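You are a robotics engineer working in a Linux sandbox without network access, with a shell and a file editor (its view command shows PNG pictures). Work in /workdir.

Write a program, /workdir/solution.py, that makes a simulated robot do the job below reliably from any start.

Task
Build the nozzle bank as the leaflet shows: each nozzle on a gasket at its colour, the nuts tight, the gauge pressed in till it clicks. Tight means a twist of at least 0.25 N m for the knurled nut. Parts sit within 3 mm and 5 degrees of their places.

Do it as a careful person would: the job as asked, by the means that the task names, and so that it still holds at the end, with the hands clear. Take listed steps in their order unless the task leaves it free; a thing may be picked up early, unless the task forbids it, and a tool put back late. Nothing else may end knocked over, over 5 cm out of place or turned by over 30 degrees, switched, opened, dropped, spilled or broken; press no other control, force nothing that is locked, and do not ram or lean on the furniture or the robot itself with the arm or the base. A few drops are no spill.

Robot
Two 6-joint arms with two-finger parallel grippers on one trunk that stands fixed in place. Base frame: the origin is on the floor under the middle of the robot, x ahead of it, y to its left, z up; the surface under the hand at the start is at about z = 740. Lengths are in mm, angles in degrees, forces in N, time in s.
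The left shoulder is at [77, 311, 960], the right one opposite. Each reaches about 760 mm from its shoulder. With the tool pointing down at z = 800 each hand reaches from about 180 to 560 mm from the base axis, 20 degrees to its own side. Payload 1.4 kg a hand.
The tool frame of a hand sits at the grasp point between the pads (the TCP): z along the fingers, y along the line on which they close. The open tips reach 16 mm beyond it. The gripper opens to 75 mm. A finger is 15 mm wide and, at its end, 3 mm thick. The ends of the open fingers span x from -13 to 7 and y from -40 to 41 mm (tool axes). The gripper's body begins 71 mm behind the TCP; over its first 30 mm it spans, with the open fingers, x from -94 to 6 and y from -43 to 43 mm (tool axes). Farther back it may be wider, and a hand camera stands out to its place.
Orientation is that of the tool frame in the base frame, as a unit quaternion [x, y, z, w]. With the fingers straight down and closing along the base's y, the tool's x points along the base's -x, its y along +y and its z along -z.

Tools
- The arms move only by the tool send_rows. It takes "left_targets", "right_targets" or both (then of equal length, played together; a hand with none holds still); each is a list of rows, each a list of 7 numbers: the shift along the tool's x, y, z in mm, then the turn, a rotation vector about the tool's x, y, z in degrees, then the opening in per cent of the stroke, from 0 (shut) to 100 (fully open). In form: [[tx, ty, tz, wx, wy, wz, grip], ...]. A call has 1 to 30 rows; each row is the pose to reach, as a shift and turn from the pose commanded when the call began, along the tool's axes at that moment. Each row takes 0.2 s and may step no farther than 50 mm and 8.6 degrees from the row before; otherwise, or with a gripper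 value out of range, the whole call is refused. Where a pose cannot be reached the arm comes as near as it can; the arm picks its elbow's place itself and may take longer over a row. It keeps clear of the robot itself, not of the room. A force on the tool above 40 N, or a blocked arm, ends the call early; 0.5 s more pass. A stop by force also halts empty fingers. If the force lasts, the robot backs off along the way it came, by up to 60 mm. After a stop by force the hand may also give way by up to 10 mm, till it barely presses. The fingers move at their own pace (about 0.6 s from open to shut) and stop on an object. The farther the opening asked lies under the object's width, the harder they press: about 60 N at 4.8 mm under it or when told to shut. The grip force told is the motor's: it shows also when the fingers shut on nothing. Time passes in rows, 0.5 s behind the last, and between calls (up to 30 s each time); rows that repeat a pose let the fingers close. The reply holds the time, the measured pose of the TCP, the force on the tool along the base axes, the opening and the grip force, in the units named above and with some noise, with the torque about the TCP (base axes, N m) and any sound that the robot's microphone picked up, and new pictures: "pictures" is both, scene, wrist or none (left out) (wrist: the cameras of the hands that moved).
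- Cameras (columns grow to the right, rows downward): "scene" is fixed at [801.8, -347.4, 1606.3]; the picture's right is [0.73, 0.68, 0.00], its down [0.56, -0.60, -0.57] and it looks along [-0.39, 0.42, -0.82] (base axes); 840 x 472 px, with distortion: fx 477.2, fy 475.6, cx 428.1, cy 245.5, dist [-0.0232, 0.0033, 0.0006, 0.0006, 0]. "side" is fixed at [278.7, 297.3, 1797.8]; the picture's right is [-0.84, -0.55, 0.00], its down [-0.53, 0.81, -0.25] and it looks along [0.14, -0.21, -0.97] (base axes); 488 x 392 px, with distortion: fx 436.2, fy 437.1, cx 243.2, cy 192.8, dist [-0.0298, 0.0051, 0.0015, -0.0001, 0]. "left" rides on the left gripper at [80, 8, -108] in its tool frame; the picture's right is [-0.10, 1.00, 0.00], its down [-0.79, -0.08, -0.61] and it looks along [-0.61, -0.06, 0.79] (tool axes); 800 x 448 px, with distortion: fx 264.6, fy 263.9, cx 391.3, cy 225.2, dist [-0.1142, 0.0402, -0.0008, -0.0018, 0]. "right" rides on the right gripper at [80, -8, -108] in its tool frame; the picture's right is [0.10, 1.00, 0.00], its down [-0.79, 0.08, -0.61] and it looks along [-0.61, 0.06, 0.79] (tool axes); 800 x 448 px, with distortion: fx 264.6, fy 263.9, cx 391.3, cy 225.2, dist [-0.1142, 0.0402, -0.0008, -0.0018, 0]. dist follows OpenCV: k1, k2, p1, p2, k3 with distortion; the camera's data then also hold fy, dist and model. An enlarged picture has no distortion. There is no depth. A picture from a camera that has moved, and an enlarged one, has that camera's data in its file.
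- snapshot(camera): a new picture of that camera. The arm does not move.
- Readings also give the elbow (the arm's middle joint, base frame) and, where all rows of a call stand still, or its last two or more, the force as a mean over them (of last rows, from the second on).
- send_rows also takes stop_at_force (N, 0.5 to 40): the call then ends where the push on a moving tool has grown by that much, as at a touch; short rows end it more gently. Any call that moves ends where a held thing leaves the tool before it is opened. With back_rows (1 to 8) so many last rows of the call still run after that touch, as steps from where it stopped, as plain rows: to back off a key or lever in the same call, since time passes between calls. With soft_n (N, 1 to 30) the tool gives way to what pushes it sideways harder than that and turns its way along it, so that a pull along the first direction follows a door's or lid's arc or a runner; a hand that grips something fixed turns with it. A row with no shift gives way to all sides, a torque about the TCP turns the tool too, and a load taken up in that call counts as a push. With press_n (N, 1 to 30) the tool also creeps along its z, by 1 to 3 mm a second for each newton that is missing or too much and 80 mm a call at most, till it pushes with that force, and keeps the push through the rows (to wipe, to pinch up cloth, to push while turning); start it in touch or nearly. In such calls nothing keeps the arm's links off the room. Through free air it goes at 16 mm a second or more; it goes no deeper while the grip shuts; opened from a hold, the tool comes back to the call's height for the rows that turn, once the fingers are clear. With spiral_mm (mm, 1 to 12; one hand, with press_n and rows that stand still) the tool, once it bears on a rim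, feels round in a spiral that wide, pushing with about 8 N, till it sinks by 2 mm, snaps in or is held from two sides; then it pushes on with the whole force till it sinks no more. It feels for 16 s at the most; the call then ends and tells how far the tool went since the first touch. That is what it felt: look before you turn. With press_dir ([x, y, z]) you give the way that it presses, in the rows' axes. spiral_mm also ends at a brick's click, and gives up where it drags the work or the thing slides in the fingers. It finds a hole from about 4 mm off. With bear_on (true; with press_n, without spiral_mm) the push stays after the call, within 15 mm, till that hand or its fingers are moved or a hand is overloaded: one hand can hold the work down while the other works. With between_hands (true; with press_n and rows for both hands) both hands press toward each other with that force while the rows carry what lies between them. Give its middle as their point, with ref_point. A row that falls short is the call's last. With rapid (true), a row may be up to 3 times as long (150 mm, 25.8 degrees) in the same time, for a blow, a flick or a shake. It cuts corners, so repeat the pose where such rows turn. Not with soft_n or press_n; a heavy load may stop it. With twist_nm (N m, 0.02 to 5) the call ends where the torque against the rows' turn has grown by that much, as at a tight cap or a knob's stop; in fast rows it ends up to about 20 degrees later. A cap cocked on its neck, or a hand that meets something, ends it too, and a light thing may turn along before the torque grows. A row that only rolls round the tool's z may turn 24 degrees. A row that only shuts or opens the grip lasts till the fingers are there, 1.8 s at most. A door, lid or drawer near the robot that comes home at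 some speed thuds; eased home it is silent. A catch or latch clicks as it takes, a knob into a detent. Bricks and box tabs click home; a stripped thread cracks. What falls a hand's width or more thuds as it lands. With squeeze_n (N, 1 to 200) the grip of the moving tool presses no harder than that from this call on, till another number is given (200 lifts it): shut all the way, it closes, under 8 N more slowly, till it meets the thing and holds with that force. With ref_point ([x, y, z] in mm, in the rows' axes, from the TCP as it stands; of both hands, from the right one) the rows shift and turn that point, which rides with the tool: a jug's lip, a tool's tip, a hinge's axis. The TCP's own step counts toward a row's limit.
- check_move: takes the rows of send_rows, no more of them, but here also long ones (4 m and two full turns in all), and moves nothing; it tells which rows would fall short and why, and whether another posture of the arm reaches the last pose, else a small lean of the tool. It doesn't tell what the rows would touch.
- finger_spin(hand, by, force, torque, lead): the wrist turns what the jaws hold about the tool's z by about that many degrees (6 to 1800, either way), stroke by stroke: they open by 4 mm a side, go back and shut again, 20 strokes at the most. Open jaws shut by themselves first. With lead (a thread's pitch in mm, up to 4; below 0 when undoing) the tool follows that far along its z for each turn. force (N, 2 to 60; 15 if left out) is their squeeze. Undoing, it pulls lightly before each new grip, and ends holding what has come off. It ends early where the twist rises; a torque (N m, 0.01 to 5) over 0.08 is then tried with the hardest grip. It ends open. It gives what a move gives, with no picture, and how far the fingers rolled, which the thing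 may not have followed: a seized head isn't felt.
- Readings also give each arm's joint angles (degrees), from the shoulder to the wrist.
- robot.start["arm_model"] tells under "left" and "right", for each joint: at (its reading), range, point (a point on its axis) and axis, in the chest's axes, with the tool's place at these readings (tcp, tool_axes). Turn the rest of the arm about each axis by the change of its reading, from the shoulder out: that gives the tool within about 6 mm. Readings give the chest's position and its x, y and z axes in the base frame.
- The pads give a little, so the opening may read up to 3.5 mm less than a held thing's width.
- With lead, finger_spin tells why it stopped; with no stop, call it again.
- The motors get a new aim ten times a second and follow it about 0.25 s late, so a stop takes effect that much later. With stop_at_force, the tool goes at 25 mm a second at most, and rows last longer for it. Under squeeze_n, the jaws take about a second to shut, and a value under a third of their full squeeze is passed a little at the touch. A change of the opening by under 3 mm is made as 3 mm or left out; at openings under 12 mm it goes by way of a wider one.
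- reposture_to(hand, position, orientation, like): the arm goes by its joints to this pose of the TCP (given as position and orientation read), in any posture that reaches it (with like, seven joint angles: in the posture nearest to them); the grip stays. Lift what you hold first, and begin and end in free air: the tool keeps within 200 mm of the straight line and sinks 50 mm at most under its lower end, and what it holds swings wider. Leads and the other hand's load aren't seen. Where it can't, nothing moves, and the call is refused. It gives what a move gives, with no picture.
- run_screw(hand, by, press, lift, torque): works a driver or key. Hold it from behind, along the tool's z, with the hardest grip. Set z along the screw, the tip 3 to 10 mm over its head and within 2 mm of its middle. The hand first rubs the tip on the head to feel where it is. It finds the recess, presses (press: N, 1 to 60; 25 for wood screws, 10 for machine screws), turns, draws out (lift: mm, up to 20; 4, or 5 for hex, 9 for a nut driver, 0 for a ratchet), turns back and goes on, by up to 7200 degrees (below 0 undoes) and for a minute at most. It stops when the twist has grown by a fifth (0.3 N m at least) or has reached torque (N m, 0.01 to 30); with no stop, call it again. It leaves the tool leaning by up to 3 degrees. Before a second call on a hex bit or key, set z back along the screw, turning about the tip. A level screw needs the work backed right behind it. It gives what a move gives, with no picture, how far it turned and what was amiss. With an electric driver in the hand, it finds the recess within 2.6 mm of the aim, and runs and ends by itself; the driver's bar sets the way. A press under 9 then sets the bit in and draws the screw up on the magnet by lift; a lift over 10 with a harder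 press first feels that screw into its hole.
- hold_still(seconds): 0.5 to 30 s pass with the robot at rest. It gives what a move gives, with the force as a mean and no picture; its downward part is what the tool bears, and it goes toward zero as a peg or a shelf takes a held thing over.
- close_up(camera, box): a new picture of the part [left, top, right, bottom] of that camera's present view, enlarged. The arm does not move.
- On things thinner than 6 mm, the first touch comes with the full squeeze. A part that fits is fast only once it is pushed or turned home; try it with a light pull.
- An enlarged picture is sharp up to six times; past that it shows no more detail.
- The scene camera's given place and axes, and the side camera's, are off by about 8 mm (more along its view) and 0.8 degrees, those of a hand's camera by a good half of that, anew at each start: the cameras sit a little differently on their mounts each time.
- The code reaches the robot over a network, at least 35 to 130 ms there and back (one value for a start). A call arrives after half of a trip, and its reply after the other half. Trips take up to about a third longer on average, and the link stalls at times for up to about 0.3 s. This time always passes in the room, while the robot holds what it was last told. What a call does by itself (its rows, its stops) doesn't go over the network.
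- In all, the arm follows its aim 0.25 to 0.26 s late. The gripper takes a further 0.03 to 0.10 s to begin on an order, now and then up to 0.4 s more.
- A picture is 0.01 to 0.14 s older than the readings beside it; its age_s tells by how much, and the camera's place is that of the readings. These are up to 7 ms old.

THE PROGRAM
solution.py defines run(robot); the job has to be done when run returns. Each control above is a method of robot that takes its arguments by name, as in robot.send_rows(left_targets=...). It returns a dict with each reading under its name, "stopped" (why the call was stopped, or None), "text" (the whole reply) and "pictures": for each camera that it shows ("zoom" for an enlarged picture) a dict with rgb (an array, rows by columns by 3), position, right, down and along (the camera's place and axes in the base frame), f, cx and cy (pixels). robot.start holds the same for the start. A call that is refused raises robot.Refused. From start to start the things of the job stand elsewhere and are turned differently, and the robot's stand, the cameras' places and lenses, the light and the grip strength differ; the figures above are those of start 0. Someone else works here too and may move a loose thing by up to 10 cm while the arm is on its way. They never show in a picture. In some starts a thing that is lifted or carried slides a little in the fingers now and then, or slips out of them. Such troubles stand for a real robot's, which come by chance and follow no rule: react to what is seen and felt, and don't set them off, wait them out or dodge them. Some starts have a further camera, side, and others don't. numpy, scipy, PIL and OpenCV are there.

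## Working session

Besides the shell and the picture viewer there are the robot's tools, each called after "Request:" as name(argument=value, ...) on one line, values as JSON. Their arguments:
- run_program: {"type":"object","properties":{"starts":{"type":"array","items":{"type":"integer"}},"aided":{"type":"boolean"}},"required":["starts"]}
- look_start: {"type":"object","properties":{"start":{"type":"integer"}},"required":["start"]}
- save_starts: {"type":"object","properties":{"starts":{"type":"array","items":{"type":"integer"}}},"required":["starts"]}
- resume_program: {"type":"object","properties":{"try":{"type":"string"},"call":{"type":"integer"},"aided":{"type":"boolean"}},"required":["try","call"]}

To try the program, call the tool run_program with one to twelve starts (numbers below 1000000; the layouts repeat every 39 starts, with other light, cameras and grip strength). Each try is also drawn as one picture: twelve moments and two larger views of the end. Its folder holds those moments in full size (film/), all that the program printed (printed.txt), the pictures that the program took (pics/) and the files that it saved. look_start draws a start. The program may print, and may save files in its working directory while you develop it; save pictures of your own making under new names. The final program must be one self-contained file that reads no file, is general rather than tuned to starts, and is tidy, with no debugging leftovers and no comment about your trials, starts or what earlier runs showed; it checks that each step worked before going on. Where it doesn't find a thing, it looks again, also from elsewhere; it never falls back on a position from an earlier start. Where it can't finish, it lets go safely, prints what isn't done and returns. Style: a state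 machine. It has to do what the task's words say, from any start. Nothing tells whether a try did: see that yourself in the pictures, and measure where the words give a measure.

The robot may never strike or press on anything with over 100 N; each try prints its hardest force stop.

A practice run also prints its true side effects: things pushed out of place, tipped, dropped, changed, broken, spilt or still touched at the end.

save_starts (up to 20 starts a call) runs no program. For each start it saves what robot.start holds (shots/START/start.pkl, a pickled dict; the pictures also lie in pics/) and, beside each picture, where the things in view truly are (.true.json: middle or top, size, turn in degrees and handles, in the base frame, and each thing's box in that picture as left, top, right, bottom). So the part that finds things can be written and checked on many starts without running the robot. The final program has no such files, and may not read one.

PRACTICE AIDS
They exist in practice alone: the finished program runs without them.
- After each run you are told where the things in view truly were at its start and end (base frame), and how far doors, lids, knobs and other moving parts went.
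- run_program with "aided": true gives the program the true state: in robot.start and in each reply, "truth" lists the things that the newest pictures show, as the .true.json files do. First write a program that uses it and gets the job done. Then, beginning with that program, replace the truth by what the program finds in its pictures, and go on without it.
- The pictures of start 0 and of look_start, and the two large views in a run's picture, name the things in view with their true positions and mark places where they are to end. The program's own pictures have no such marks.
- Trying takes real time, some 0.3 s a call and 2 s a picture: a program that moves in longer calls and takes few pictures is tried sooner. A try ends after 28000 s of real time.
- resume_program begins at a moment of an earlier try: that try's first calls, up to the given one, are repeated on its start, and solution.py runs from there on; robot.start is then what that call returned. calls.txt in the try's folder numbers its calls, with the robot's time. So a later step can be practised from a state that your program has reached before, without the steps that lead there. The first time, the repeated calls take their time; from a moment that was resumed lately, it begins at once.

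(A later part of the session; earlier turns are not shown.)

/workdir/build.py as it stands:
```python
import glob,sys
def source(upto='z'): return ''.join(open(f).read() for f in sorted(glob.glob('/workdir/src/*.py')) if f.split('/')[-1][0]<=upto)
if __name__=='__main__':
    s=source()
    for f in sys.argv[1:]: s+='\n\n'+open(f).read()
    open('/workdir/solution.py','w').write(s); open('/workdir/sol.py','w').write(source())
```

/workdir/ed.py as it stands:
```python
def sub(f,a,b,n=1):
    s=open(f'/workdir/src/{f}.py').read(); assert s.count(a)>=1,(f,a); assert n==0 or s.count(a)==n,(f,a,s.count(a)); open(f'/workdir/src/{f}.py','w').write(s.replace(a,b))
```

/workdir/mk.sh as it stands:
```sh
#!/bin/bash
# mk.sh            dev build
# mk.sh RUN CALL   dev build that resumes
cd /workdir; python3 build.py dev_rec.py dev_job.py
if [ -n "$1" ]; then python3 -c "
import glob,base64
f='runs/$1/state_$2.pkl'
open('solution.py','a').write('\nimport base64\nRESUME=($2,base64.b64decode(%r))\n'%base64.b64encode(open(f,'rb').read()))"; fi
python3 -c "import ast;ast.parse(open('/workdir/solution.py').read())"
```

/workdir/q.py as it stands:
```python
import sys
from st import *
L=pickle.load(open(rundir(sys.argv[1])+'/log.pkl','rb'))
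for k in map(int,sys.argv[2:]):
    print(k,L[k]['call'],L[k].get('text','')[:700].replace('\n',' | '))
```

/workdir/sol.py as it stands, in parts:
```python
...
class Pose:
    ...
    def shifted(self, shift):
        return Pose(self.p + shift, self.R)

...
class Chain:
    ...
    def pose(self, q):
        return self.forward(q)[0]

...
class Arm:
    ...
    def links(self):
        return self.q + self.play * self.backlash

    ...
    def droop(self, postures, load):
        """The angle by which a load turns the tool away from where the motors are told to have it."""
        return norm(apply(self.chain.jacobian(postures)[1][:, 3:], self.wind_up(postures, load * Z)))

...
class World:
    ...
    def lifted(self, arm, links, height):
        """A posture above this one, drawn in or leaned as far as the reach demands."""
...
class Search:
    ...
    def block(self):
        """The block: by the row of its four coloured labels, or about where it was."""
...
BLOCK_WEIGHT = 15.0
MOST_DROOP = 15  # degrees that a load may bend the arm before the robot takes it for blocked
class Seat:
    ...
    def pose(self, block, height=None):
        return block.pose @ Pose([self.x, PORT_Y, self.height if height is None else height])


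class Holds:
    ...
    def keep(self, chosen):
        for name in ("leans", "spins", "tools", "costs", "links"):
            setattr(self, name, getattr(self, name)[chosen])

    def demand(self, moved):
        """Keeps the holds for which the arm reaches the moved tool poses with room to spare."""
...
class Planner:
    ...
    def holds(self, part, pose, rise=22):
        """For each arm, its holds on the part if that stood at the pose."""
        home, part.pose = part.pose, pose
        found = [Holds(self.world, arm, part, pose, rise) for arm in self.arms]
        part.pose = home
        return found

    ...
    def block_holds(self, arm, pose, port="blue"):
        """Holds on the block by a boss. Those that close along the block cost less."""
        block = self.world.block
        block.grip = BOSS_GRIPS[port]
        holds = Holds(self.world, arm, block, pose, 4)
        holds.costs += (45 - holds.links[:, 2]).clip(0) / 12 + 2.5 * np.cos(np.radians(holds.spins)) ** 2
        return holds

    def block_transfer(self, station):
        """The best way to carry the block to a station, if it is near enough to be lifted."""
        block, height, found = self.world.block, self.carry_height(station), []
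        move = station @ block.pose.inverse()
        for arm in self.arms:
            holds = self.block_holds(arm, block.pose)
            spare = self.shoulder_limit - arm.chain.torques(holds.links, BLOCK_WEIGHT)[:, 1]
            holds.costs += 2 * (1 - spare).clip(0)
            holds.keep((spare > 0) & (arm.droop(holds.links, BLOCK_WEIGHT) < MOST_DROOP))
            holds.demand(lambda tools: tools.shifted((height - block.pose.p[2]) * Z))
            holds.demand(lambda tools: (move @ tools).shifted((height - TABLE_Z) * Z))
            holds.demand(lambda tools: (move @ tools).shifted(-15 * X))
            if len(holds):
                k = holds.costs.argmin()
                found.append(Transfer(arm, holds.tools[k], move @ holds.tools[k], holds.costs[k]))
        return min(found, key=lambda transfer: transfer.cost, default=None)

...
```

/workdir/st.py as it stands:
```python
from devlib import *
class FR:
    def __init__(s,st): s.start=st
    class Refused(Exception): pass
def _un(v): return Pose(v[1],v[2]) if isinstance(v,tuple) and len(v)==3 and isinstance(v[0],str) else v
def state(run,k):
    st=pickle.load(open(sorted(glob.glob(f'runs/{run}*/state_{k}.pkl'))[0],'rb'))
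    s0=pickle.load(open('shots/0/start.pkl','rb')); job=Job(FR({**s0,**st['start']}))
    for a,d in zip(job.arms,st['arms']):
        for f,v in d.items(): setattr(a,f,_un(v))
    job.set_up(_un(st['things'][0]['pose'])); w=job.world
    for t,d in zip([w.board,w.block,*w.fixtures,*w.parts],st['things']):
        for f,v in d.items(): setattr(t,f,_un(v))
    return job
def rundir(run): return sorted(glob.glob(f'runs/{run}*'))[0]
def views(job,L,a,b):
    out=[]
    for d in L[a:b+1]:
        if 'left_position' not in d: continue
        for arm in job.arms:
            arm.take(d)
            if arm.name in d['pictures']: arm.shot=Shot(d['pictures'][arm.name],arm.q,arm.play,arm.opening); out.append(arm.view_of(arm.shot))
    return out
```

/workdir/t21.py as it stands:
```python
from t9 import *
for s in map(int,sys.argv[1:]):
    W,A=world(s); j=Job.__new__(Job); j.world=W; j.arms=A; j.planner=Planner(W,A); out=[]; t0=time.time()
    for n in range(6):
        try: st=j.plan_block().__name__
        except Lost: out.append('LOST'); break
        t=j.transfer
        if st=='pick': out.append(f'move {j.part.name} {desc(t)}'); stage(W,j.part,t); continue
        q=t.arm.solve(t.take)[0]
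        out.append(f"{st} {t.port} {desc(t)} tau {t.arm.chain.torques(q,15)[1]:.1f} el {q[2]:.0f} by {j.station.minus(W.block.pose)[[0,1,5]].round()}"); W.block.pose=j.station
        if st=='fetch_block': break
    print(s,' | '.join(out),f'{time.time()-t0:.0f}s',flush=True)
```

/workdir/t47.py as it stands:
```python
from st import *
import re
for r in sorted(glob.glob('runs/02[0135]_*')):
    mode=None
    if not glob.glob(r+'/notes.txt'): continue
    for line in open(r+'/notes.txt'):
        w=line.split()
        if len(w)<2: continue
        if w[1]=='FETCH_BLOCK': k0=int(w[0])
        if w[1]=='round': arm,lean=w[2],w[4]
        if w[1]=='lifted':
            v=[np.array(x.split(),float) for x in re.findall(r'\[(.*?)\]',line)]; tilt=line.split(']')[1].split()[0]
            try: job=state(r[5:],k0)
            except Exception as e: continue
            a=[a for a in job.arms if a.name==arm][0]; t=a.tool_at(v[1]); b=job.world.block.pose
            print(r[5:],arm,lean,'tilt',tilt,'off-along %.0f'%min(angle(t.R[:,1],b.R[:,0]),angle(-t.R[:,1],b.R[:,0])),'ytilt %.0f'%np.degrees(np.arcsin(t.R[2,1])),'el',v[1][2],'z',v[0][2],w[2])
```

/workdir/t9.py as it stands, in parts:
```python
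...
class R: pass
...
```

```bash
cd /workdir && sed -i "s/,'el',v\[1\]\[2\]/,'lever %.1f'%(np.cross(t.R[:,1],b.R@np.array([12.1,-4.4,0]))[2]),'tx %.1f'%(t.R[:,0]@(b.R@np.array([12.1,-4.4,0]))),'el',v[1][2]/" t47.py && python3 t47.py
```

```text
020_start10 left 24 tilt 0.9 off-along 40 ytilt -0 lever 4.5 tx 4.0 el 63.5 z 801.4 817.0
020_start3 right 24 tilt 1.3 off-along 50 ytilt 0 lever -12.1 tx -11.0 el 67.9 z 805.3 817.0
021_start0 left 28 tilt 2.2 off-along 40 ytilt -0 lever -4.4 tx -3.9 el 65.4 z 798.0 817.0
021_start1 left 16 tilt 0.7 off-along 1 ytilt 1 lever 4.4 tx 4.2 el 57.3 z 805.6 819.8
021_start13 left 8 tilt 0.9 off-along 0 ytilt 0 lever 4.5 tx 4.4 el 58.3 z 800.1 817.0
021_start17 left 28 tilt 1.6 off-along 50 ytilt 1 lever -6.5 tx -5.8 el 59.1 z 791.6 809.0
021_start2 right 16 tilt 1.3 off-along 10 ytilt -1 lever -2.2 tx -2.2 el 62.5 z 794.2 805.8
021_start20 left 28 tilt 1.1 off-along 50 ytilt -1 lever 6.5 tx 5.6 el 61.9 z 794.0 810.8560538367758
021_start4 left 28 tilt 2.3 off-along 2 ytilt 1 lever 4.5 tx 3.8 el 64.2 z 800.7 817.0
023_start11 left 24 tilt 0.7 off-along 10 ytilt 1 lever 2.2 tx 2.0 el 63.8 z 809.7 823.5
023_start13 left 8 tilt 0.8 off-along 0 ytilt 0 lever 4.5 tx 4.4 el 57.0 z 804.4 817.0
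023_start28 left 24 tilt 1.9 off-along 40 ytilt 1 lever -4.4 tx -4.1 el 57.0 z 803.8 823.5
023_start3 right 24 tilt 2.2 off-along 50 ytilt 0 lever -12.1 tx -11.0 el 61.7 z 799.6 817.0
023_start4 left 32 tilt 2.6 off-along 2 ytilt 2 lever 4.4 tx 3.6 el 74.4 z 798.3 817.0
023_start7 right 36 tilt 17.2 off-along 70 ytilt 1 lever 12.9 tx 10.4 el 69.0 z 793.5 809.5
023_start7 left 4 tilt 4.8 off-along 2 ytilt 2 lever 4.4 tx 4.3 el 84.1 z 798.6 809.0
023_start9 left 36 tilt 9.0 off-along 60 ytilt -0 lever -8.3 tx -6.7 el 64.2 z 789.2 809.5
025_start15 left 24 tilt 15.9 off-along 40 ytilt -0 lever 11.1 tx 10.2 el 23.8 z 814.7 817.0
```

```bash
cd /workdir && python3 - <<'E'
from ed import sub
sub('g_plan','''        """Holds on the block by a boss. Those that close along the block cost less."""
''','''        """The holds on the block by one of its bosses."""
''')
sub('g_plan','''        holds.costs += (45 - holds.links[:, 2]).clip(0) / 12 + 2.5 * np.cos(np.radians(holds.spins)) ** 2
''','''        holds.costs += (45 - holds.links[:, 2]).clip(0) / 12
''')
sub('g_plan','''        """The best way to carry the block to a station, if it is near enough to be lifted."""
''','''        """The best way to carry the block to a station, if it is near enough to be lifted.

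        It tips in the fingers where its weight has a long lever about the line on which they close.
        """
''')
sub('g_plan','''            holds.costs += 2 * (1 - spare).clip(0)
            holds.keep((spare > 0) & (arm.droop(holds.links, BLOCK_WEIGHT) < MOST_DROOP))
            holds.demand(lambda tools: tools.shifted((height - block.pose.p[2]) * Z))
''','''            lever = abs(np.cross(holds.tools.R[..., 1], block.pose(block.grip.point) - block.middle)[:, 2])
            holds.costs += 2 * (1 - spare).clip(0) + (lever - 4).clip(0) / 2 + (holds.leans - 24).clip(0) / 6
            holds.keep((spare > 0) & (lever < 7.5) & (holds.leans < 34) & (arm.droop(holds.links, BLOCK_WEIGHT) < MOST_DROOP))
            holds.demand(lambda tools: tools.shifted((height - block.pose.p[2]) * Z))
            holds.keep(holds.links[:, 2] > 42)
''')
E
sed -i 's/el {q\[2\]:.0f} by/el {q[2]:.0f} ro {q[5]:.0f} by/' t21.py
(timeout 550 python3 t21.py 0 1 2 3 4 5 6 7 8 9 10 11 12 13 14 > /tmp/a1.txt 2>&1 & sleep 3;  timeout 550 python3 t21.py 15 16 17 18 19 20 21 22 23 24 25 26 27 28 > /tmp/a2.txt 2>&1; wait); cat /tmp/a1.txt /tmp/a2.txt
```

```text
0 slide_block red r20>20:3.4 tau 20.3 el 60 ro -2 by [-20. 100.   0.] | fetch_block blue l24>24:1.8 tau 19.4 el 74 ro -17 by [-242. -159.  -10.] 7s
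1 fetch_block blue l20>20:1.3 tau 19.2 el 72 ro -19 by [-234. -169.   -2.] 0s
2 move nut r0>0:0.0 | slide_block yellow r20>20:3.7 tau 21.2 el 46 ro -2 by [-80. -40.   0.] | fetch_block blue r16>16:0.9 tau 19.0 el 68 ro 43 by [-224.  182.  -10.] 11s
3 slide_block yellow r16>16:2.7 tau 20.8 el 47 ro -1 by [-90.  80.   0.] | fetch_block blue l20>20:1.1 tau 18.8 el 77 ro -6 by [-170.   59.    0.] 8s
4 slide_block yellow l36>36:9.6 tau 22.2 el 56 ro -2 by [-90.   0.  -3.] | move yellow nozzle l0>0:0.0 | slide_block yellow l16>16:2.4 tau 20.5 el 52 ro -3 by [  0. 140.  -2.] | fetch_block blue l24>24:1.7 tau 19.3 el 75 ro -2 by [-230. -215.  -10.] 16s
5 slide_block yellow l16>16:2.4 tau 20.5 el 51 ro 2 by [-30.  40.   0.] | fetch_block blue l24>24:1.8 tau 19.1 el 77 ro -14 by [-216. -104.    0.] 9s
6 move blue nozzle l0>0:0.0 | fetch_block blue l20>20:2.3 tau 19.5 el 63 ro -51 by [-266. -157.   16.] 6s
7 slide_block red r0>0:2.5 tau 20.1 el 45 ro 93 by [-20. -20.   0.] | move nut r0>0:0.0 | slide_block green r0>0:1.3 tau 20.0 el 49 ro 99 by [  0. -80.   0.] | fetch_block blue r20>20:2.5 tau 19.7 el 62 ro 53 by [-232.  124.  -16.] 30s
8 slide_block green l20>20:3.0 tau 21.0 el 50 ro -3 by [-60.   0.   0.] | fetch_block blue l20>20:2.8 tau 19.2 el 70 ro -33 by [-240.  -62.   11.] 6s
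9 slide_block yellow l24>24:4.4 tau 21.2 el 53 ro -3 by [-30.  20.   0.] | move yellow nozzle l0>0:0.0 | slide_block blue l20>20:2.4 tau 21.1 el 48 ro 2 by [  0. 120.   0.] | fetch_block blue l24>24:2.3 tau 19.4 el 73 ro -29 by [-263. -197.    0.] 20s
10 slide_block green l20>20:3.1 tau 21.1 el 48 ro -1 by [-70.  40.   0.] | fetch_block blue l20>20:1.1 tau 18.8 el 76 ro -14 by [-193.   20.    3.] 8s
11 slide_block yellow l36>36:9.3 tau 22.1 el 57 ro -1 by [-90. -20.  -5.] | move yellow nozzle l0>0:0.0 | slide_block yellow l16>16:2.5 tau 20.6 el 50 ro -2 by [-10. 100.  -2.] | fetch_block blue l24>24:1.9 tau 19.4 el 75 ro 2 by [-171. -170.   -2.] 14s
12 slide_block blue l24>24:4.1 tau 21.6 el 45 ro 4 by [-60.  40.   0.] | fetch_block blue l16>16:2.0 tau 19.4 el 63 ro -37 by [-235. -101.   16.] 6s
13 fetch_block blue l8>8:0.3 tau 19.0 el 62 ro -7 by [-193.   33.    0.] 1s
14 slide_block green l24>24:3.6 tau 21.0 el 56 ro -2 by [-50.  40. -14.] | fetch_block blue l24>24:3.0 tau 19.7 el 69 ro -33 by [-275. -249.   -0.] 4s
15 slide_block yellow l24>24:5.1 tau 21.6 el 47 ro -1 by [-50. 100.  -9.] | fetch_block blue l28>28:5.8 tau 19.8 el 68 ro -42 by [-282. -143.   -1.] 4s
16 fetch_block blue l24>24:3.9 tau 19.7 el 70 ro -26 by [-235.  -47.   -2.] 1s
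17 slide_block yellow l40>40:12.0 tau 22.5 el 56 ro 1 by [-80.  60.   0.] | move yellow nozzle l0>0:0.0 | slide_block yellow l16>16:2.6 tau 20.7 el 48 ro -2 by [ 0. 60.  0.] | fetch_block blue l28>28:5.9 tau 20.0 el 69 ro -31 by [-271. -148.   -2.] 15s
18 slide_block blue l20>20:2.7 tau 21.2 el 46 ro 3 by [-20.   0.   0.] | fetch_block blue l28>28:5.6 tau 19.9 el 69 ro -35 by [-273. -158.    0.] 6s
19 fetch_block blue l20>20:1.1 tau 19.1 el 73 ro -19 by [-229. -120.   -1.] 0s
20 move yellow nozzle l0>0:0.0 | slide_block red l44>44:16.2 tau 23.1 el 53 ro 2 by [-120.  120.    2.] | fetch_block blue l28>28:5.5 tau 19.8 el 71 ro -30 by [-259. -132.   -0.] 3s
21 fetch_block blue l20>20:2.0 tau 18.7 el 76 ro -22 by [-217.  -16.   -8.] 1s
22 slide_block yellow l28>28:6.9 tau 22.0 el 47 ro -4 by [-50.  60.   0.] | fetch_block blue l24>24:3.4 tau 19.9 el 69 ro -1 by [-236.  -42.   -7.] 5s
23 slide_block blue l28>28:4.2 tau 21.3 el 57 ro -2 by [-50.  40.  18.] | fetch_block blue l24>24:1.7 tau 19.3 el 75 ro 3 by [-229. -153.  -24.] 5s
24 fetch_block blue l16>16:1.9 tau 18.9 el 70 ro -36 by [-249. -175.   -5.] 0s
25 move green nozzle l0>0:0.0 | fetch_block blue l28>28:5.9 tau 19.9 el 70 ro -30 by [-281. -145.   -9.] 1s
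26 slide_block yellow l24>24:4.1 tau 21.0 el 55 ro -2 by [-30.  60.   0.] | fetch_block blue l28>28:5.3 tau 19.8 el 72 ro -29 by [-259. -112.   -1.] 6s
27 slide_block yellow r0>0:1.4 tau 19.6 el 53 ro 90 by [-50. -60.  15.] | fetch_block blue r4>4:1.0 tau 19.3 el 56 ro 77 by [-222.   33.    7.] 10s
28 slide_block yellow l24>24:4.4 tau 21.2 el 53 ro -3 by [-30.  20.   0.] | move yellow nozzle l0>0:0.0 | slide_block blue l20>20:2.4 tau 21.1 el 48 ro 3 by [ 0. 60.  0.] | fetch_block blue l24>24:3.7 tau 19.9 el 68 ro -23 by [-263. -151.    0.] 20s
```

```bash
cd /workdir && for r in runs/023_*; do echo "== $r $(wc -l < $r/notes.txt) $(tail -1 $r/calls.txt | cut -c1-60)"; grep '!!' $r/notes.txt | cut -c1-170; done
```

```text
== runs/023_start11 379 770 1578.5 s send_rows
177 !! Setback: the yellow nozzle is not where it was
294 !! Setback: the left arm was stopped: stopped in row 8 (left hand): the held thing left the tool; the commanded pose is now the measured one
770 !! The nozzle bank is built.
== runs/023_start13 310 602 1237.4 s send_rows
602 !! The nozzle bank is built.
== runs/023_start15 71 155 364.4 s send_rows
69 !! Setback: the left arm was stopped: out of reach
89 !! Setback: the left arm was stopped: out of reach
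100 !! Setback: the left arm was stopped: out of reach
152 !! Setback: the left arm was stopped: out of reach
155 !! Not done: put on the gasket at the yellow port; put on the gasket at the blue port; put on the gasket at the green port; put on the gasket at the red port; put on 
== runs/023_start28 283 551 1198.4 s send_rows
300 !! Setback: the gasket does not go on
369 !! Setback: the blue nozzle is not where it was
435 !! Setback: the left arm was stopped: stopped in row 5 (left hand): the held thing left the tool; the commanded pose is now the measured one
492 !! Setback: the blue nozzle is not where it was
548 !! Setback: the blue nozzle is not where it was
551 !! Not done: put on the blue nozzle at the blue port; put on the green nozzle at the green port; put on the red nozzle at the red port; put on the nut at the yellow p
== runs/023_start3 272 509 1061.4 s send_rows
207 !! Setback: the left arm was stopped: stopped in row 8 (left hand): the held thing left the tool; the commanded pose is now the measured one
258 !! Setback: the yellow nozzle is not where it was
339 !! Setback: the nut does not come up
402 !! Setback: the nut does not come up
452 !! Setback: the left arm does not reach that far
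506 !! Setback: the nut is not where it was
509 !! Not done: put on the nut at the red port; put on the nut at the green port; put on the nut at the blue port; put on the nut at the yellow port; tighten the nut at 
== runs/023_start4 548 1096 2274.2 s send_rows
150 !! Setback: the gasket does not go on
247 !! Setback: the gasket does not go on
350 !! Setback: the gasket does not go on
906 !! Setback: the right arm does not reach that far
914 !! Setback: the gauge is not where it was
1024 !! Setback: the gauge does not go on
1096 !! The nozzle bank is built.
== runs/023_start7 575 1112 2292.2 s send_rows
100 !! Setback: the right arm was stopped: stopped in row 23 (right hand): the held thing left the tool; the commanded pose is now the measured one
241 !! Setback: the gasket does not go on
382 !! Setback: the gasket does not go on
509 !! Setback: the right arm was stopped: stopped in row 6 (right hand): the held thing left the tool; the commanded pose is now the measured one
589 !! Setback: the nut is not where it was
662 !! Setback: the nut does not come up
1047 !! Setback: the left arm does not reach that far
1051 !! Setback: the gauge stands a little differently
1101 !! Setback: the right arm was stopped: out of reach
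1109 !! Setback: the gauge is not where it was
1112 !! Not done: press in the gauge at the gauge port
== runs/023_start9 440 901 1824.1 s send_rows
113 !! Setback: the left arm does not reach that far
262 !! Setback: the gasket does not go on
322 !! Setback: the blue nozzle is not where it was
471 !! Setback: the nut does not come up
901 !! The nozzle bank is built.
```

```bash
cd /workdir && ./mk.sh
```

```text
(no output)
```

Request:
run_program(starts=[5,6,8,14,15,17,26,28], aided=true)

```text
start 5: the program ran to its end; ended at 1400 s after 672 calls; force stops 0; side effects: none; picture: runs/026_start5/film.png
truly, at the start (base frame, mm): manifold block middle [546.0, 11.0, 778.0], turned -90.0 degrees; white gasket middle [452.0, 187.0, 759.0], turned -90.0 degrees; yellow nozzle middle [475.0, 257.0, 769.0], turned -111.0 degrees; white gasket middle [453.0, 125.0, 759.0], turned -90.0 degrees; blue nozzle middle [282.0, 197.0, 761.0], turned 27.0 degrees; white gasket middle [454.0, -34.0, 759.0], turned -90.0 degrees; green nozzle middle [422.0, 241.0, 769.0], turned 25.0 degrees; white gasket middle [454.0, -96.0, 759.0], turned -90.0 degrees; red nozzle middle [486.0, 326.0, 769.0], turned 98.0 degrees; knurled nut middle [455.0, -233.0, 758.0], turned -90.0 degrees; knurled nut middle [456.0, -305.0, 758.0], turned -90.0 degrees; knurled nut middle [527.0, -232.0, 758.0], turned -90.0 degrees; knurled nut middle [636.0, -251.0, 758.0], turned -2.0 degrees; vacuum gauge middle [430.0, -160.0, 767.0], turned -138.0 degrees; gas meter middle [240.0, -785.0, 940.0], turned 180.0 degrees; nozzle bank board middle [571.0, 20.0, 754.0], turned -90.0 degrees
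truly, at the end (base frame, mm): manifold block middle [304.0, -55.0, 770.0], turned -90.0 degrees; white gasket middle [309.0, 38.0, 792.0], turned -94.0 degrees; yellow nozzle middle [309.0, 38.0, 815.0], turned -103.0 degrees; white gasket middle [308.0, -32.0, 792.0], turned -85.0 degrees; blue nozzle middle [308.0, -32.0, 815.0], turned 47.0 degrees; white gasket middle [308.0, -102.0, 792.0], turned -50.0 degrees; green nozzle middle [422.0, 241.0, 769.0], turned 25.0 degrees; white gasket middle [307.0, -172.0, 792.0], turned -92.0 degrees; red nozzle middle [486.0, 326.0, 769.0], turned 98.0 degrees; knurled nut middle [455.0, -233.0, 758.0], turned -90.0 degrees; knurled nut middle [456.0, -305.0, 758.0], turned -90.0 degrees; knurled nut middle [527.0, -232.0, 758.0], turned -90.0 degrees; knurled nut middle [636.0, -251.0, 758.0], turned -2.0 degrees; vacuum gauge middle [362.0, -221.0, 759.0], turned 55.0 degrees; gas meter middle [240.0, -785.0, 940.0], turned 180.0 degrees; dust cap middle [305.0, -800.0, 1075.0], turned -180.0 degrees
72 Setback: the gasket is not in the fingers
165 Setback: the gasket is not in the fingers
244 Setback: the gasket is not in the fingers
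297 Setback: there is no way to take the gasket
354 Setback: the gasket is not in the fingers
439 Setback: the yellow nozzle is not in the fingers
522 Setback: the blue nozzle is not in the fingers
603 Setback: the green nozzle is not in the fingers
667 Setback: the green nozzle is not in the fingers
672 Not done: put on the green nozzle at the green port; put on the red nozzle at the red port; put on the nut at the yellow port; put on the nut at the blue port; put on the nut at the green port; put on the nut at the red port; tighten the nut at the yellow port; tighten the nut at the blue port; tighten the nut at the green port; tighten the nut at the red port; press in the gauge at the gauge port

start 6: the program ran to its end; ended at 477 s after 215 calls; force stops 0; side effects: none; picture: runs/026_start6/film.png
truly, at the start (base frame, mm): manifold block middle [577.0, 280.0, 778.0], turned 74.0 degrees; white gasket middle [400.0, 273.0, 759.0], turned -90.0 degrees; yellow nozzle middle [460.0, 340.0, 769.0], turned -90.0 degrees; white gasket middle [400.0, 211.0, 759.0], turned -90.0 degrees; blue nozzle middle [347.0, 276.0, 761.0], turned -108.0 degrees; white gasket middle [400.0, 52.0, 759.0], turned -90.0 degrees; green nozzle middle [398.0, 340.0, 769.0], turned -90.0 degrees; white gasket middle [400.0, -10.0, 759.0], turned -90.0 degrees; red nozzle middle [420.0, 448.0, 769.0], turned -141.0 degrees; knurled nut middle [385.0, -161.0, 758.0], turned 77.0 degrees; knurled nut middle [435.0, -223.0, 758.0], turned -10.0 degrees; knurled nut middle [509.0, -157.0, 758.0], turned 11.0 degrees; knurled nut middle [552.0, -234.0, 758.0], turned -89.0 degrees; vacuum gauge middle [308.0, -130.0, 759.0], turned 2.0 degrees; nozzle bank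 board middle [518.0, 105.0, 754.0], turned -90.0 degrees
truly, at the end (base frame, mm): manifold block middle [299.0, 96.0, 770.0], turned 97.0 degrees; white gasket middle [400.0, 272.0, 759.0], turned -90.0 degrees; yellow nozzle middle [460.0, 340.0, 769.0], turned -90.0 degrees; white gasket middle [400.0, 211.0, 759.0], turned -90.0 degrees; blue nozzle middle [347.0, 276.0, 761.0], turned -108.0 degrees; white gasket middle [400.0, 52.0, 759.0], turned -90.0 degrees; green nozzle middle [398.0, 340.0, 769.0], turned -90.0 degrees; white gasket middle [400.0, -10.0, 759.0], turned -90.0 degrees; red nozzle middle [420.0, 448.0, 769.0], turned -141.0 degrees; knurled nut middle [385.0, -161.0, 758.0], turned 77.0 degrees; knurled nut middle [435.0, -223.0, 758.0], turned -10.0 degrees; knurled nut middle [509.0, -157.0, 758.0], turned 11.0 degrees; knurled nut middle [552.0, -234.0, 758.0], turned -89.0 degrees; vacuum gauge middle [308.0, -130.0, 759.0], turned 2.0 degrees; gas meter middle [190.0, -685.0, 940.0], turned 180.0 degrees; dust cap middle [255.0, -700.0, 1075.0], turned -180.0 degrees
64 Setback: the gasket is not in the fingers
111 Setback: the gasket is not in the fingers
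161 Setback: the gasket is not in the fingers
210 Setback: the gasket is not in the fingers
215 Not done: put on the gasket at the red port; put on the gasket at the green port; put on the gasket at the blue port; put on the gasket at the yellow port; put on the red nozzle at the red port; put on the green nozzle at the green port; put on the blue nozzle at the blue port; put on the yellow nozzle at the yellow port; put on the nut at the red port; put on the nut at the green port; put on the nut at the blue port; put on the nut at the yellow port; tighten the nut at the red port; tighten the nut at the green port; tighten the nut at the blue port; tighten the nut at the yellow port; press in the gauge at the gauge port

start 8: the program ran to its end; ended at 497 s after 222 calls; force stops 0; side effects: none; picture: runs/026_start8/film.png
truly, at the start (base frame, mm): manifold block middle [601.0, 157.0, 778.0], turned 87.0 degrees; white gasket middle [450.0, 223.0, 759.0], turned -90.0 degrees; yellow nozzle middle [478.0, 302.0, 769.0], turned 94.0 degrees; white gasket middle [450.0, 161.0, 759.0], turned -90.0 degrees; blue nozzle middle [378.0, 362.0, 761.0], turned -91.0 degrees; white gasket middle [450.0, 2.0, 759.0], turned -90.0 degrees; green nozzle middle [363.0, 207.0, 761.0], turned -113.0 degrees; white gasket middle [450.0, -60.0, 759.0], turned -90.0 degrees; red nozzle middle [510.0, 360.0, 769.0], turned -90.0 degrees; knurled nut middle [450.0, -197.0, 758.0], turned -90.0 degrees; knurled nut middle [317.0, -148.0, 750.0], turned -9.0 degrees; knurled nut middle [557.0, -210.0, 758.0], turned 169.0 degrees; knurled nut middle [536.0, -314.0, 756.0], turned 73.0 degrees; vacuum gauge middle [416.0, -117.0, 759.0], turned 92.0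 degrees; nozzle bank board middle [568.0, 55.0, 754.0], turned -90.0 degrees
truly, at the end (base frame, mm): manifold block middle [306.0, 89.0, 770.0], turned 97.0 degrees; white gasket middle [450.0, 224.0, 759.0], turned -90.0 degrees; yellow nozzle middle [478.0, 302.0, 769.0], turned 94.0 degrees; white gasket middle [450.0, 161.0, 759.0], turned -90.0 degrees; blue nozzle middle [378.0, 362.0, 761.0], turned -91.0 degrees; white gasket middle [450.0, 2.0, 759.0], turned -90.0 degrees; green nozzle middle [363.0, 207.0, 761.0], turned -113.0 degrees; white gasket middle [450.0, -60.0, 759.0], turned -90.0 degrees; red nozzle middle [510.0, 360.0, 769.0], turned -90.0 degrees; knurled nut middle [450.0, -197.0, 758.0], turned -90.0 degrees; knurled nut middle [317.0, -148.0, 750.0], turned -9.0 degrees; knurled nut middle [557.0, -210.0, 758.0], turned 169.0 degrees; knurled nut middle [536.0, -314.0, 756.0], turned 73.0 degrees; vacuum gauge middle [416.0, -116.0, 759.0], turned 90.0 degrees; gas meter middle [240.0, -735.0, 940.0], turned 180.0 degrees; dust cap middle [305.0, -750.0, 1075.0], turned -180.0 degrees
75 Setback: the gasket is not in the fingers
123 Setback: the gasket is not in the fingers
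170 Setback: the gasket is not in the fingers
217 Setback: the gasket is not in the fingers
222 Not done: put on the gasket at the red port; put on the gasket at the green port; put on the gasket at the blue port; put on the gasket at the yellow port; put on the red nozzle at the red port; put on the green nozzle at the green port; put on the blue nozzle at the blue port; put on the yellow nozzle at the yellow port; put on the nut at the red port; put on the nut at the green port; put on the nut at the blue port; put on the nut at the yellow port; tighten the nut at the red port; tighten the nut at the green port; tighten the nut at the blue port; tighten the nut at the yellow port; press in the gauge at the gauge port

start 14: the program ran to its end; ended at 544 s after 241 calls; force stops 0; side effects: none; picture: runs/026_start14/film.png
truly, at the start (base frame, mm): manifold block middle [630.0, 220.0, 778.0], turned 104.0 degrees; white gasket middle [450.0, 223.0, 759.0], turned -90.0 degrees; yellow nozzle middle [510.0, 290.0, 769.0], turned -90.0 degrees; white gasket middle [450.0, 161.0, 759.0], turned -90.0 degrees; blue nozzle middle [305.0, 325.0, 761.0], turned -139.0 degrees; white gasket middle [450.0, 2.0, 759.0], turned -90.0 degrees; green nozzle middle [420.0, 287.0, 769.0], turned 94.0 degrees; white gasket middle [450.0, -60.0, 759.0], turned -90.0 degrees; red nozzle middle [511.0, 400.0, 769.0], turned -125.0 degrees; knurled nut middle [411.0, -184.0, 757.0], turned -85.0 degrees; knurled nut middle [446.0, -315.0, 756.0], turned -71.0 degrees; knurled nut middle [522.0, -178.0, 758.0], turned -3.0 degrees; knurled nut middle [595.0, -212.0, 758.0], turned -150.0 degrees; vacuum gauge middle [480.0, -110.0, 767.0], turned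 -1.0 degrees; gas meter middle [240.0, -735.0, 940.0], turned 180.0 degrees; nozzle bank board middle [568.0, 55.0, 754.0], turned -90.0 degrees
truly, at the end (base frame, mm): manifold block middle [306.0, -1.0, 770.0], turned 89.0 degrees; white gasket middle [450.0, 222.0, 759.0], turned -90.0 degrees; yellow nozzle middle [510.0, 290.0, 769.0], turned -90.0 degrees; white gasket middle [450.0, 161.0, 759.0], turned -90.0 degrees; blue nozzle middle [305.0, 325.0, 761.0], turned -139.0 degrees; white gasket middle [450.0, 2.0, 759.0], turned -90.0 degrees; green nozzle middle [420.0, 287.0, 769.0], turned 95.0 degrees; white gasket middle [450.0, -60.0, 759.0], turned -90.0 degrees; red nozzle middle [511.0, 400.0, 769.0], turned -125.0 degrees; knurled nut middle [411.0, -184.0, 757.0], turned -85.0 degrees; knurled nut middle [446.0, -315.0, 756.0], turned -71.0 degrees; knurled nut middle [522.0, -178.0, 758.0], turned -3.0 degrees; knurled nut middle [595.0, -212.0, 758.0], turned -150.0 degrees; vacuum gauge middle [480.0, -110.0, 767.0], turned -1.0 degrees; gas meter middle [240.0, -735.0, 940.0], turned 180.0 degrees; dust cap middle [305.0, -750.0, 1075.0], turned -180.0 degrees
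88 Setback: the gasket is not in the fingers
137 Setback: the gasket is not in the fingers
187 Setback: the gasket is not in the fingers
236 Setback: the gasket is not in the fingers
241 Not done: put on the gasket at the red port; put on the gasket at the green port; put on the gasket at the blue port; put on the gasket at the yellow port; put on the red nozzle at the red port; put on the green nozzle at the green port; put on the blue nozzle at the blue port; put on the yellow nozzle at the yellow port; put on the nut at the red port; put on the nut at the green port; put on the nut at the blue port; put on the nut at the yellow port; tighten the nut at the red port; tighten the nut at the green port; tighten the nut at the blue port; tighten the nut at the yellow port; press in the gauge at the gauge port

start 15: the program ran to its end; ended at 1040 s after 492 calls; force stops 0; side effects: none; picture: runs/026_start15/film.png
truly, at the start (base frame, mm): manifold block middle [634.0, 116.0, 778.0], turned -80.0 degrees; white gasket middle [454.0, 171.0, 759.0], turned -89.0 degrees; yellow nozzle middle [514.0, 239.0, 769.0], turned -89.0 degrees; white gasket middle [455.0, 109.0, 759.0], turned -89.0 degrees; blue nozzle middle [470.0, 408.0, 752.0], turned 1.0 degrees; white gasket middle [457.0, -50.0, 759.0], turned -89.0 degrees; green nozzle middle [381.0, 205.0, 752.0], turned 93.0 degrees; white gasket middle [457.0, -112.0, 759.0], turned -89.0 degrees; red nozzle middle [513.0, 309.0, 769.0], turned -89.0 degrees; knurled nut middle [332.0, -235.0, 750.0], turned 77.0 degrees; knurled nut middle [459.0, -321.0, 758.0], turned -89.0 degrees; knurled nut middle [531.0, -248.0, 758.0], turned -89.0 degrees; knurled nut middle [583.0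, -310.0, 758.0], turned -111.0 degrees; vacuum gauge middle [354.0, -160.0, 759.0], turned -70.0 degrees; gas meter middle [240.0, -785.0, 940.0], turned 180.0 degrees; nozzle bank board middle [574.0, 4.0, 754.0], turned -89.0 degrees
truly, at the end (base frame, mm): manifold block middle [309.0, 73.0, 770.0], turned -82.0 degrees; white gasket middle [300.0, 167.0, 792.0], turned -82.0 degrees; yellow nozzle middle [514.0, 239.0, 769.0], turned -89.0 degrees; white gasket middle [309.0, 97.0, 792.0], turned -86.0 degrees; blue nozzle middle [470.0, 408.0, 752.0], turned 1.0 degrees; white gasket middle [319.0, 28.0, 792.0], turned -81.0 degrees; green nozzle middle [381.0, 205.0, 752.0], turned 93.0 degrees; white gasket middle [457.0, -112.0, 759.0], turned -89.0 degrees; red nozzle middle [513.0, 309.0, 769.0], turned -89.0 degrees; knurled nut middle [332.0, -235.0, 750.0], turned 77.0 degrees; knurled nut middle [459.0, -321.0, 758.0], turned -89.0 degrees; knurled nut middle [531.0, -248.0, 758.0], turned -89.0 degrees; knurled nut middle [583.0, -310.0, 758.0], turned -111.0 degrees; vacuum gauge middle [354.0, -160.0, 759.0], turned -70.0 degrees; gas meter middle [240.0, -785.0, 940.0], turned 180.0 degrees; dust cap middle [305.0, -800.0, 1075.0], turned -180.0 degrees
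91 Setback: the gasket is not in the fingers
146 Setback: the gasket is not in the fingers
212 Setback: the gasket is not in the fingers
310 Setback: the gasket is not in the fingers
370 Setback: the gasket is not in the fingers
428 Setback: the gasket is not in the fingers
487 Setback: the gasket is not in the fingers
492 Not done: put on the gasket at the red port; put on the yellow nozzle at the yellow port; put on the blue nozzle at the blue port; put on the green nozzle at the green port; put on the red nozzle at the red port; put on the nut at the yellow port; put on the nut at the blue port; put on the nut at the green port; put on the nut at the red port; tighten the nut at the yellow port; tighten the nut at the blue port; tighten the nut at the green port; tighten the nut at the red port; press in the gauge at the gauge port

start 17: the program ran to its end; ended at 397 s after 174 calls; force stops 0; side effects: none; picture: runs/026_start17/film.png
truly, at the start (base frame, mm): manifold block middle [651.0, 3.0, 778.0], turned -88.0 degrees; white gasket middle [502.0, 219.0, 759.0], turned -91.0 degrees; yellow nozzle middle [563.0, 286.0, 769.0], turned -91.0 degrees; white gasket middle [502.0, 157.0, 759.0], turned -91.0 degrees; blue nozzle middle [446.0, 346.0, 752.0], turned 113.0 degrees; white gasket middle [500.0, -2.0, 759.0], turned -91.0 degrees; green nozzle middle [375.0, 204.0, 761.0], turned -105.0 degrees; white gasket middle [499.0, -64.0, 759.0], turned -91.0 degrees; red nozzle middle [549.0, 346.0, 769.0], turned -24.0 degrees; knurled nut middle [459.0, -210.0, 757.0], turned -176.0 degrees; knurled nut middle [490.0, -297.0, 758.0], turned -92.0 degrees; knurled nut middle [631.0, -231.0, 758.0], turned -165.0 degrees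; knurled nut middle [625.0, -314.0, 758.0], turned -106.0 degrees; vacuum gauge middle [524.0, -188.0, 767.0], turned -119.0 degrees; dust cap middle [225.0, -750.0, 1075.0], turned -180.0 degrees; gas meter middle [290.0, -735.0, 940.0], turned 180.0 degrees
truly, at the end (base frame, mm): manifold block middle [587.0, 69.0, 778.0], turned -81.0 degrees; white gasket middle [409.0, 95.0, 742.0], turned -58.0 degrees; yellow nozzle middle [564.0, 286.0, 769.0], turned -87.0 degrees; white gasket middle [501.0, 157.0, 759.0], turned -91.0 degrees; blue nozzle middle [446.0, 346.0, 752.0], turned 113.0 degrees; white gasket middle [500.0, -2.0, 759.0], turned -91.0 degrees; green nozzle middle [375.0, 204.0, 761.0], turned -105.0 degrees; white gasket middle [499.0, -64.0, 759.0], turned -91.0 degrees; red nozzle middle [549.0, 346.0, 769.0], turned -24.0 degrees; knurled nut middle [459.0, -210.0, 757.0], turned -176.0 degrees; knurled nut middle [490.0, -297.0, 758.0], turned -92.0 degrees; knurled nut middle [631.0, -231.0, 758.0], turned -165.0 degrees; knurled nut middle [625.0, -314.0, 758.0], turned -106.0 degrees; vacuum gauge middle [524.0, -188.0, 767.0], turned -119.0 degrees; gas meter middle [290.0, -735.0, 940.0], turned 180.0 degrees; dust cap middle [225.0, -750.0, 1075.0], turned -180.0 degrees
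97 Setback: the block does not slide
113 Setback: the block does not slide
121 Setback: the yellow nozzle is not in the fingers
169 Setback: the yellow nozzle is not in the fingers
174 Not done: put on the gasket at the yellow port; put on the gasket at the blue port; put on the gasket at the green port; put on the gasket at the red port; put on the yellow nozzle at the yellow port; put on the blue nozzle at the blue port; put on the green nozzle at the green port; put on the red nozzle at the red port; put on the nut at the yellow port; put on the nut at the blue port; put on the nut at the green port; put on the nut at the red port; tighten the nut at the yellow port; tighten the nut at the blue port; tighten the nut at the green port; tighten the nut at the red port; press in the gauge at the gauge port

start 26: the program ran to its end; ended at 502 s after 211 calls; force stops 0; side effects: none; picture: runs/026_start26/film.png
truly, at the start (base frame, mm): manifold block middle [589.0, 41.0, 778.0], turned -89.0 degrees; white gasket middle [492.0, 216.0, 759.0], turned -89.0 degrees; yellow nozzle middle [539.0, 310.0, 769.0], turned -68.0 degrees; white gasket middle [494.0, 154.0, 759.0], turned -89.0 degrees; blue nozzle middle [409.0, 410.0, 761.0], turned 43.0 degrees; white gasket middle [497.0, -5.0, 759.0], turned -89.0 degrees; green nozzle middle [475.0, 299.0, 769.0], turned -34.0 degrees; white gasket middle [498.0, -67.0, 759.0], turned -89.0 degrees; red nozzle middle [560.0, 446.0, 752.0], turned -103.0 degrees; knurled nut middle [501.0, -204.0, 758.0], turned -89.0 degrees; knurled nut middle [490.0, -276.0, 758.0], turned -122.0 degrees; knurled nut middle [684.0, -199.0, 758.0], turned -13.0 degrees; knurled nut middle [583.0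, -305.0, 758.0], turned 65.0 degrees; vacuum gauge middle [481.0, -148.0, 767.0], turned -102.0 degrees; gas meter middle [290.0, -735.0, 940.0], turned 180.0 degrees; dust cap middle [355.0, -750.0, 1075.0], turned -180.0 degrees
truly, at the end (base frame, mm): manifold block middle [571.0, 93.0, 778.0], turned -88.0 degrees; white gasket middle [492.0, 216.0, 759.0], turned -89.0 degrees; yellow nozzle middle [541.0, 311.0, 769.0], turned -65.0 degrees; white gasket middle [494.0, 154.0, 759.0], turned -89.0 degrees; blue nozzle middle [409.0, 410.0, 761.0], turned 43.0 degrees; white gasket middle [497.0, -5.0, 759.0], turned -89.0 degrees; green nozzle middle [475.0, 299.0, 769.0], turned -34.0 degrees; white gasket middle [498.0, -67.0, 759.0], turned -89.0 degrees; red nozzle middle [560.0, 446.0, 752.0], turned -103.0 degrees; knurled nut middle [501.0, -204.0, 758.0], turned -89.0 degrees; knurled nut middle [490.0, -275.0, 758.0], turned -122.0 degrees; knurled nut middle [684.0, -199.0, 758.0], turned -13.0 degrees; knurled nut middle [583.0, -305.0, 758.0], turned 65.0 degrees; vacuum gauge middle [481.0, -148.0, 767.0], turned -102.0 degrees; gas meter middle [290.0, -735.0, 940.0], turned 180.0 degrees; dust cap middle [225.0, -750.0, 1075.0], turned -180.0 degrees
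63 Setback: the yellow nozzle is not in the fingers
109 Setback: the yellow nozzle is not in the fingers
158 Setback: the yellow nozzle is not in the fingers
206 Setback: the yellow nozzle is not in the fingers
211 Not done: put on the gasket at the yellow port; put on the gasket at the blue port; put on the gasket at the green port; put on the gasket at the red port; put on the yellow nozzle at the yellow port; put on the blue nozzle at the blue port; put on the green nozzle at the green port; put on the red nozzle at the red port; put on the nut at the yellow port; put on the nut at the blue port; put on the nut at the green port; put on the nut at the red port; tighten the nut at the yellow port; tighten the nut at the blue port; tighten the nut at the green port; tighten the nut at the red port; press in the gauge at the gauge port

start 28: the program ran to its end; ended at 653 s after 278 calls; force stops 0; side effects: none; picture: runs/026_start28/film.png
truly, at the start (base frame, mm): manifold block middle [593.0, 46.0, 778.0], turned -90.0 degrees; white gasket middle [500.0, 223.0, 759.0], turned -90.0 degrees; yellow nozzle middle [560.0, 290.0, 769.0], turned -90.0 degrees; white gasket middle [500.0, 161.0, 759.0], turned -90.0 degrees; blue nozzle middle [482.0, 445.0, 752.0], turned 158.0 degrees; white gasket middle [500.0, 2.0, 759.0], turned -90.0 degrees; green nozzle middle [343.0, 220.0, 761.0], turned 148.0 degrees; white gasket middle [500.0, -60.0, 759.0], turned -90.0 degrees; red nozzle middle [523.0, 334.0, 769.0], turned -165.0 degrees; knurled nut middle [484.0, -189.0, 758.0], turned 7.0 degrees; knurled nut middle [535.0, -275.0, 758.0], turned 66.0 degrees; knurled nut middle [644.0, -185.0, 758.0], turned 130.0 degrees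; knurled nut middle [629.0, -303.0, 758.0], turned -33.0 degrees; vacuum gauge middle [503.0, -125.0, 773.0], turned -90.0 degrees; gas meter middle [290.0, -735.0, 940.0], turned 180.0 degrees
truly, at the end (base frame, mm): manifold block middle [320.0, -30.0, 770.0], turned -90.0 degrees; white gasket middle [500.0, 224.0, 759.0], turned -103.0 degrees; yellow nozzle middle [420.0, 296.0, 761.0], turned 11.0 degrees; white gasket middle [500.0, 161.0, 759.0], turned -90.0 degrees; blue nozzle middle [482.0, 445.0, 752.0], turned 158.0 degrees; white gasket middle [500.0, 2.0, 759.0], turned -90.0 degrees; green nozzle middle [343.0, 220.0, 761.0], turned 148.0 degrees; white gasket middle [500.0, -60.0, 759.0], turned -90.0 degrees; red nozzle middle [523.0, 334.0, 769.0], turned -165.0 degrees; knurled nut middle [484.0, -189.0, 758.0], turned 7.0 degrees; knurled nut middle [535.0, -275.0, 758.0], turned 66.0 degrees; knurled nut middle [644.0, -185.0, 758.0], turned 129.0 degrees; knurled nut middle [629.0, -303.0, 758.0], turned -33.0 degrees; vacuum gauge middle [503.0, -125.0, 773.0], turned -90.0 degrees; gas meter middle [290.0, -735.0, 940.0], turned 180.0 degrees; dust cap middle [225.0, -750.0, 1075.0], turned -180.0 degrees
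82 Setback: the yellow nozzle is not in the fingers
130 Setback: the yellow nozzle is not in the fingers
225 Setback: the gasket is not in the fingers
273 Setback: the gasket is not in the fingers
278 Not done: put on the gasket at the yellow port; put on the gasket at the blue port; put on the gasket at the green port; put on the gasket at the red port; put on the yellow nozzle at the yellow port; put on the blue nozzle at the blue port; put on the green nozzle at the green port; put on the red nozzle at the red port; put on the nut at the yellow port; put on the nut at the blue port; put on the nut at the green port; put on the nut at the red port; tighten the nut at the yellow port; tighten the nut at the blue port; tighten the nut at the green port; tighten the nut at the red port; press in the gauge at the gauge port
```

```bash
cd /workdir; grep -B3 -A1 "not in the fingers" runs/026_start6/notes.txt | head -20; python3 q.py 026_start6 63 64 65 | cut -c1-900; grep -n "def set_opening" -A8 src_bak5/d_arm.py; grep -h shut runs/026_*/notes.txt | awk '{print $3,$4}' | tr '\n' ';'
```

```text
62   settle [ 0.1  1.2  0.3  0.  -0.2  0. ]
63   round left gasket 0 [ 0.   1.1 -0.1]
64   shut 39.6 0.0
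64 !! Setback: the gasket is not in the fingers
64 RECOVER gasket
--
109   settle [-0.5 -0.8 -0.7  0.1  0.1 -0.1]
110   round left gasket 0 [ 0.8 -0.2  0.7]
111   shut 35.7 0.0
111 !! Setback: the gasket is not in the fingers
111 RECOVER gasket
--
159   settle [-0.8  0.8 -0.8  0.1  0.3 -0. ]
160   round left gasket 0 [-1.4 -0.  -0.9]
161   shut 39.1 0.1
161 !! Setback: the gasket is not in the fingers
161 RECOVER gasket
--
208   settle [-0.  -0.8 -0.3  0.1  0.2 -0.1]
209   round left gasket 0 [ 0.5 -0.2 -0.3]
63 send_rows time_s: 152.7 | left_position: [400.1, 274.4, 771.6] | left_orientation: [0.02, 0.999, 0.001, -0.024] | left_force: [0.6, -1.5, 1.6] | left_moment: [-0.03, 0.06, 0.0] | left_grip_width: 54.5 | left_finger_force: 0.0 | left_joint angles: [4.0, 41.1, 0.0, 99.0, 42.8, 90.0, 1.8] | left_elbow: [253.1, 286.1, 1158.9] | right_position: [260.5, -474.8, 981.9] | right_orientation: [0.273, 0.961, -0.036, 0.001] | right_force: [1.2, -0.6, -0.5] | right_moment: [0.03, -0.07, -0.02] | right_grip_width: 35.0 | right_finger_force: 0.0 | right_joint angles: [-37.7, 6.6, 0.0, 97.0, 74.8, 93.8, -6.1] | right_elbow: [99.9, -330.9, 1221.9] | left joints allow a turn about the tool's z of: [120.0, -120.0] | chest position: [0.1, -0.0, 959.8] | ches
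64 send_rows time_s: 153.9 | left_position: [399.3, 272.8, 771.3] | left_orientation: [0.022, 0.999, 0.001, -0.025] | left_force: [-4.9, 0.7, 0.7] | left_mean force: [-2.29, 0.25, -0.73] | left_moment: [0.05, -0.11, 0.02] | left_grip_width: 39.6 | left_finger_force: 0.0 | left_joint angles: [4.3, 41.1, 0.0, 99.0, 42.7, 89.9, 1.8] | left_elbow: [253.1, 286.1, 1158.9] | right_position: [260.6, -474.8, 981.9] | right_orientation: [0.273, 0.961, -0.036, 0.001] | right_force: [0.6, -1.1, -0.9] | right_mean force: [0.85, -0.25, -0.86] | right_moment: [-0.01, -0.1, -0.02] | right_grip_width: 35.0 | right_finger_force: 0.1 | right_joint angles: [-37.7, 6.6, 0.0, 97.0, 74.8, 93.8, -6.1] | right_elbow: [99.9, -330.9, 1221.9] | left joints allow a turn
65 send_rows time_s: 154.9 | left_position: [399.5, 272.2, 771.3] | left_orientation: [0.022, 0.999, 0.001, -0.025] | left_force: [-5.6, 0.3, 1.2] | left_moment: [-0.01, -0.08, -0.05] | left_grip_width: 28.3 | left_finger_force: 13.6 | left_joint angles: [4.4, 41.1, 0.0, 99.0, 42.7, 89.9, 1.9] | left_elbow: [253.0, 284.9, 1159.1] | right_position: [260.5, -474.8, 981.9] | right_orientation: [0.273, 0.961, -0.036, 0.001] | right_force: [0.4, -0.7, -1.3] | right_moment: [-0.01, -0.1, -0.03] | right_grip_width: 35.0 | right_finger_force: 0.1 | right_joint angles: [-37.8, 6.6, 0.0, 97.0, 74.8, 93.8, -6.1] | right_elbow: [99.9, -330.9, 1221.9] | left joints allow a turn about the tool's z of: [120.0, -120.0] | chest position: [0.1, -0.0, 959.8]
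280:    def set_opening(self, opening, **options):
281-        self.grip = float(np.clip(opening / 0.75, 0, 100))
282-        self.send(np.tile(self.aim, (3, 1)), **options)
283-
284-    def back_off(self, distance):
285-        """Raises the hand, then tells the motors anew where to be."""
286-        up = self.chain.pose(self.q).R.T @ unit(Z - self.tool.axis)
287-        rows = [[*(up * step), 0, 0, 0, self.grip] for step in np.linspace(0, distance, 9)[1:]]
288-        self.take(self.robot.send_rows(**{f"{self.name}_targets": rows + rows[-1:]}))
31.7 50.3;31.2 50.1;31.4 50.0;39.6 0.1;39.6 0.1;36.2 0.2;42.0 0.0;31.7 51.0;31.5 50.6;31.4 51.0;36.5 0.1;35.9 0.0;28.5 8.2;39.3 0.1;28.3 10.4;28.5 7.0;40.5 0.0;36.1 0.1;39.0 0.1;32.9 0.1;31.5 52.8;30.9 3.1;31.2 52.7;31.5 53.0;31.5 53.2;27.6 0.0;30.3 0.0;31.6 52.7;24.8 0.0;29.8 0.0;30.1 0.0;27.0 0.1;31.7 57.8;31.7 58.2;30.6 0.1;29.8 0.0;19.4 5.7;31.4 57.8;31.4 58.2;33.3 0.1;36.0 0.1;31.5 56.1;31.3 56.1;39.3 0.0;28.3 11.6;28.6 7.3;35.9 0.0;29.8 0.0;32.5 0.0;35.7 0.1;28.6 7.9;30.0 0.0;23.1 0.0;30.4 0.0;19.1 17.7;24.1 0.1;27.1 0.0;31.4 51.8;39.6 0.0;35.7 0.0;39.1 0.1;38.6 0.0;31.6 55.6;31.3 55.0;41.5 0.0;36.3 0.1;38.1 0.1;38.8 0.1;
```

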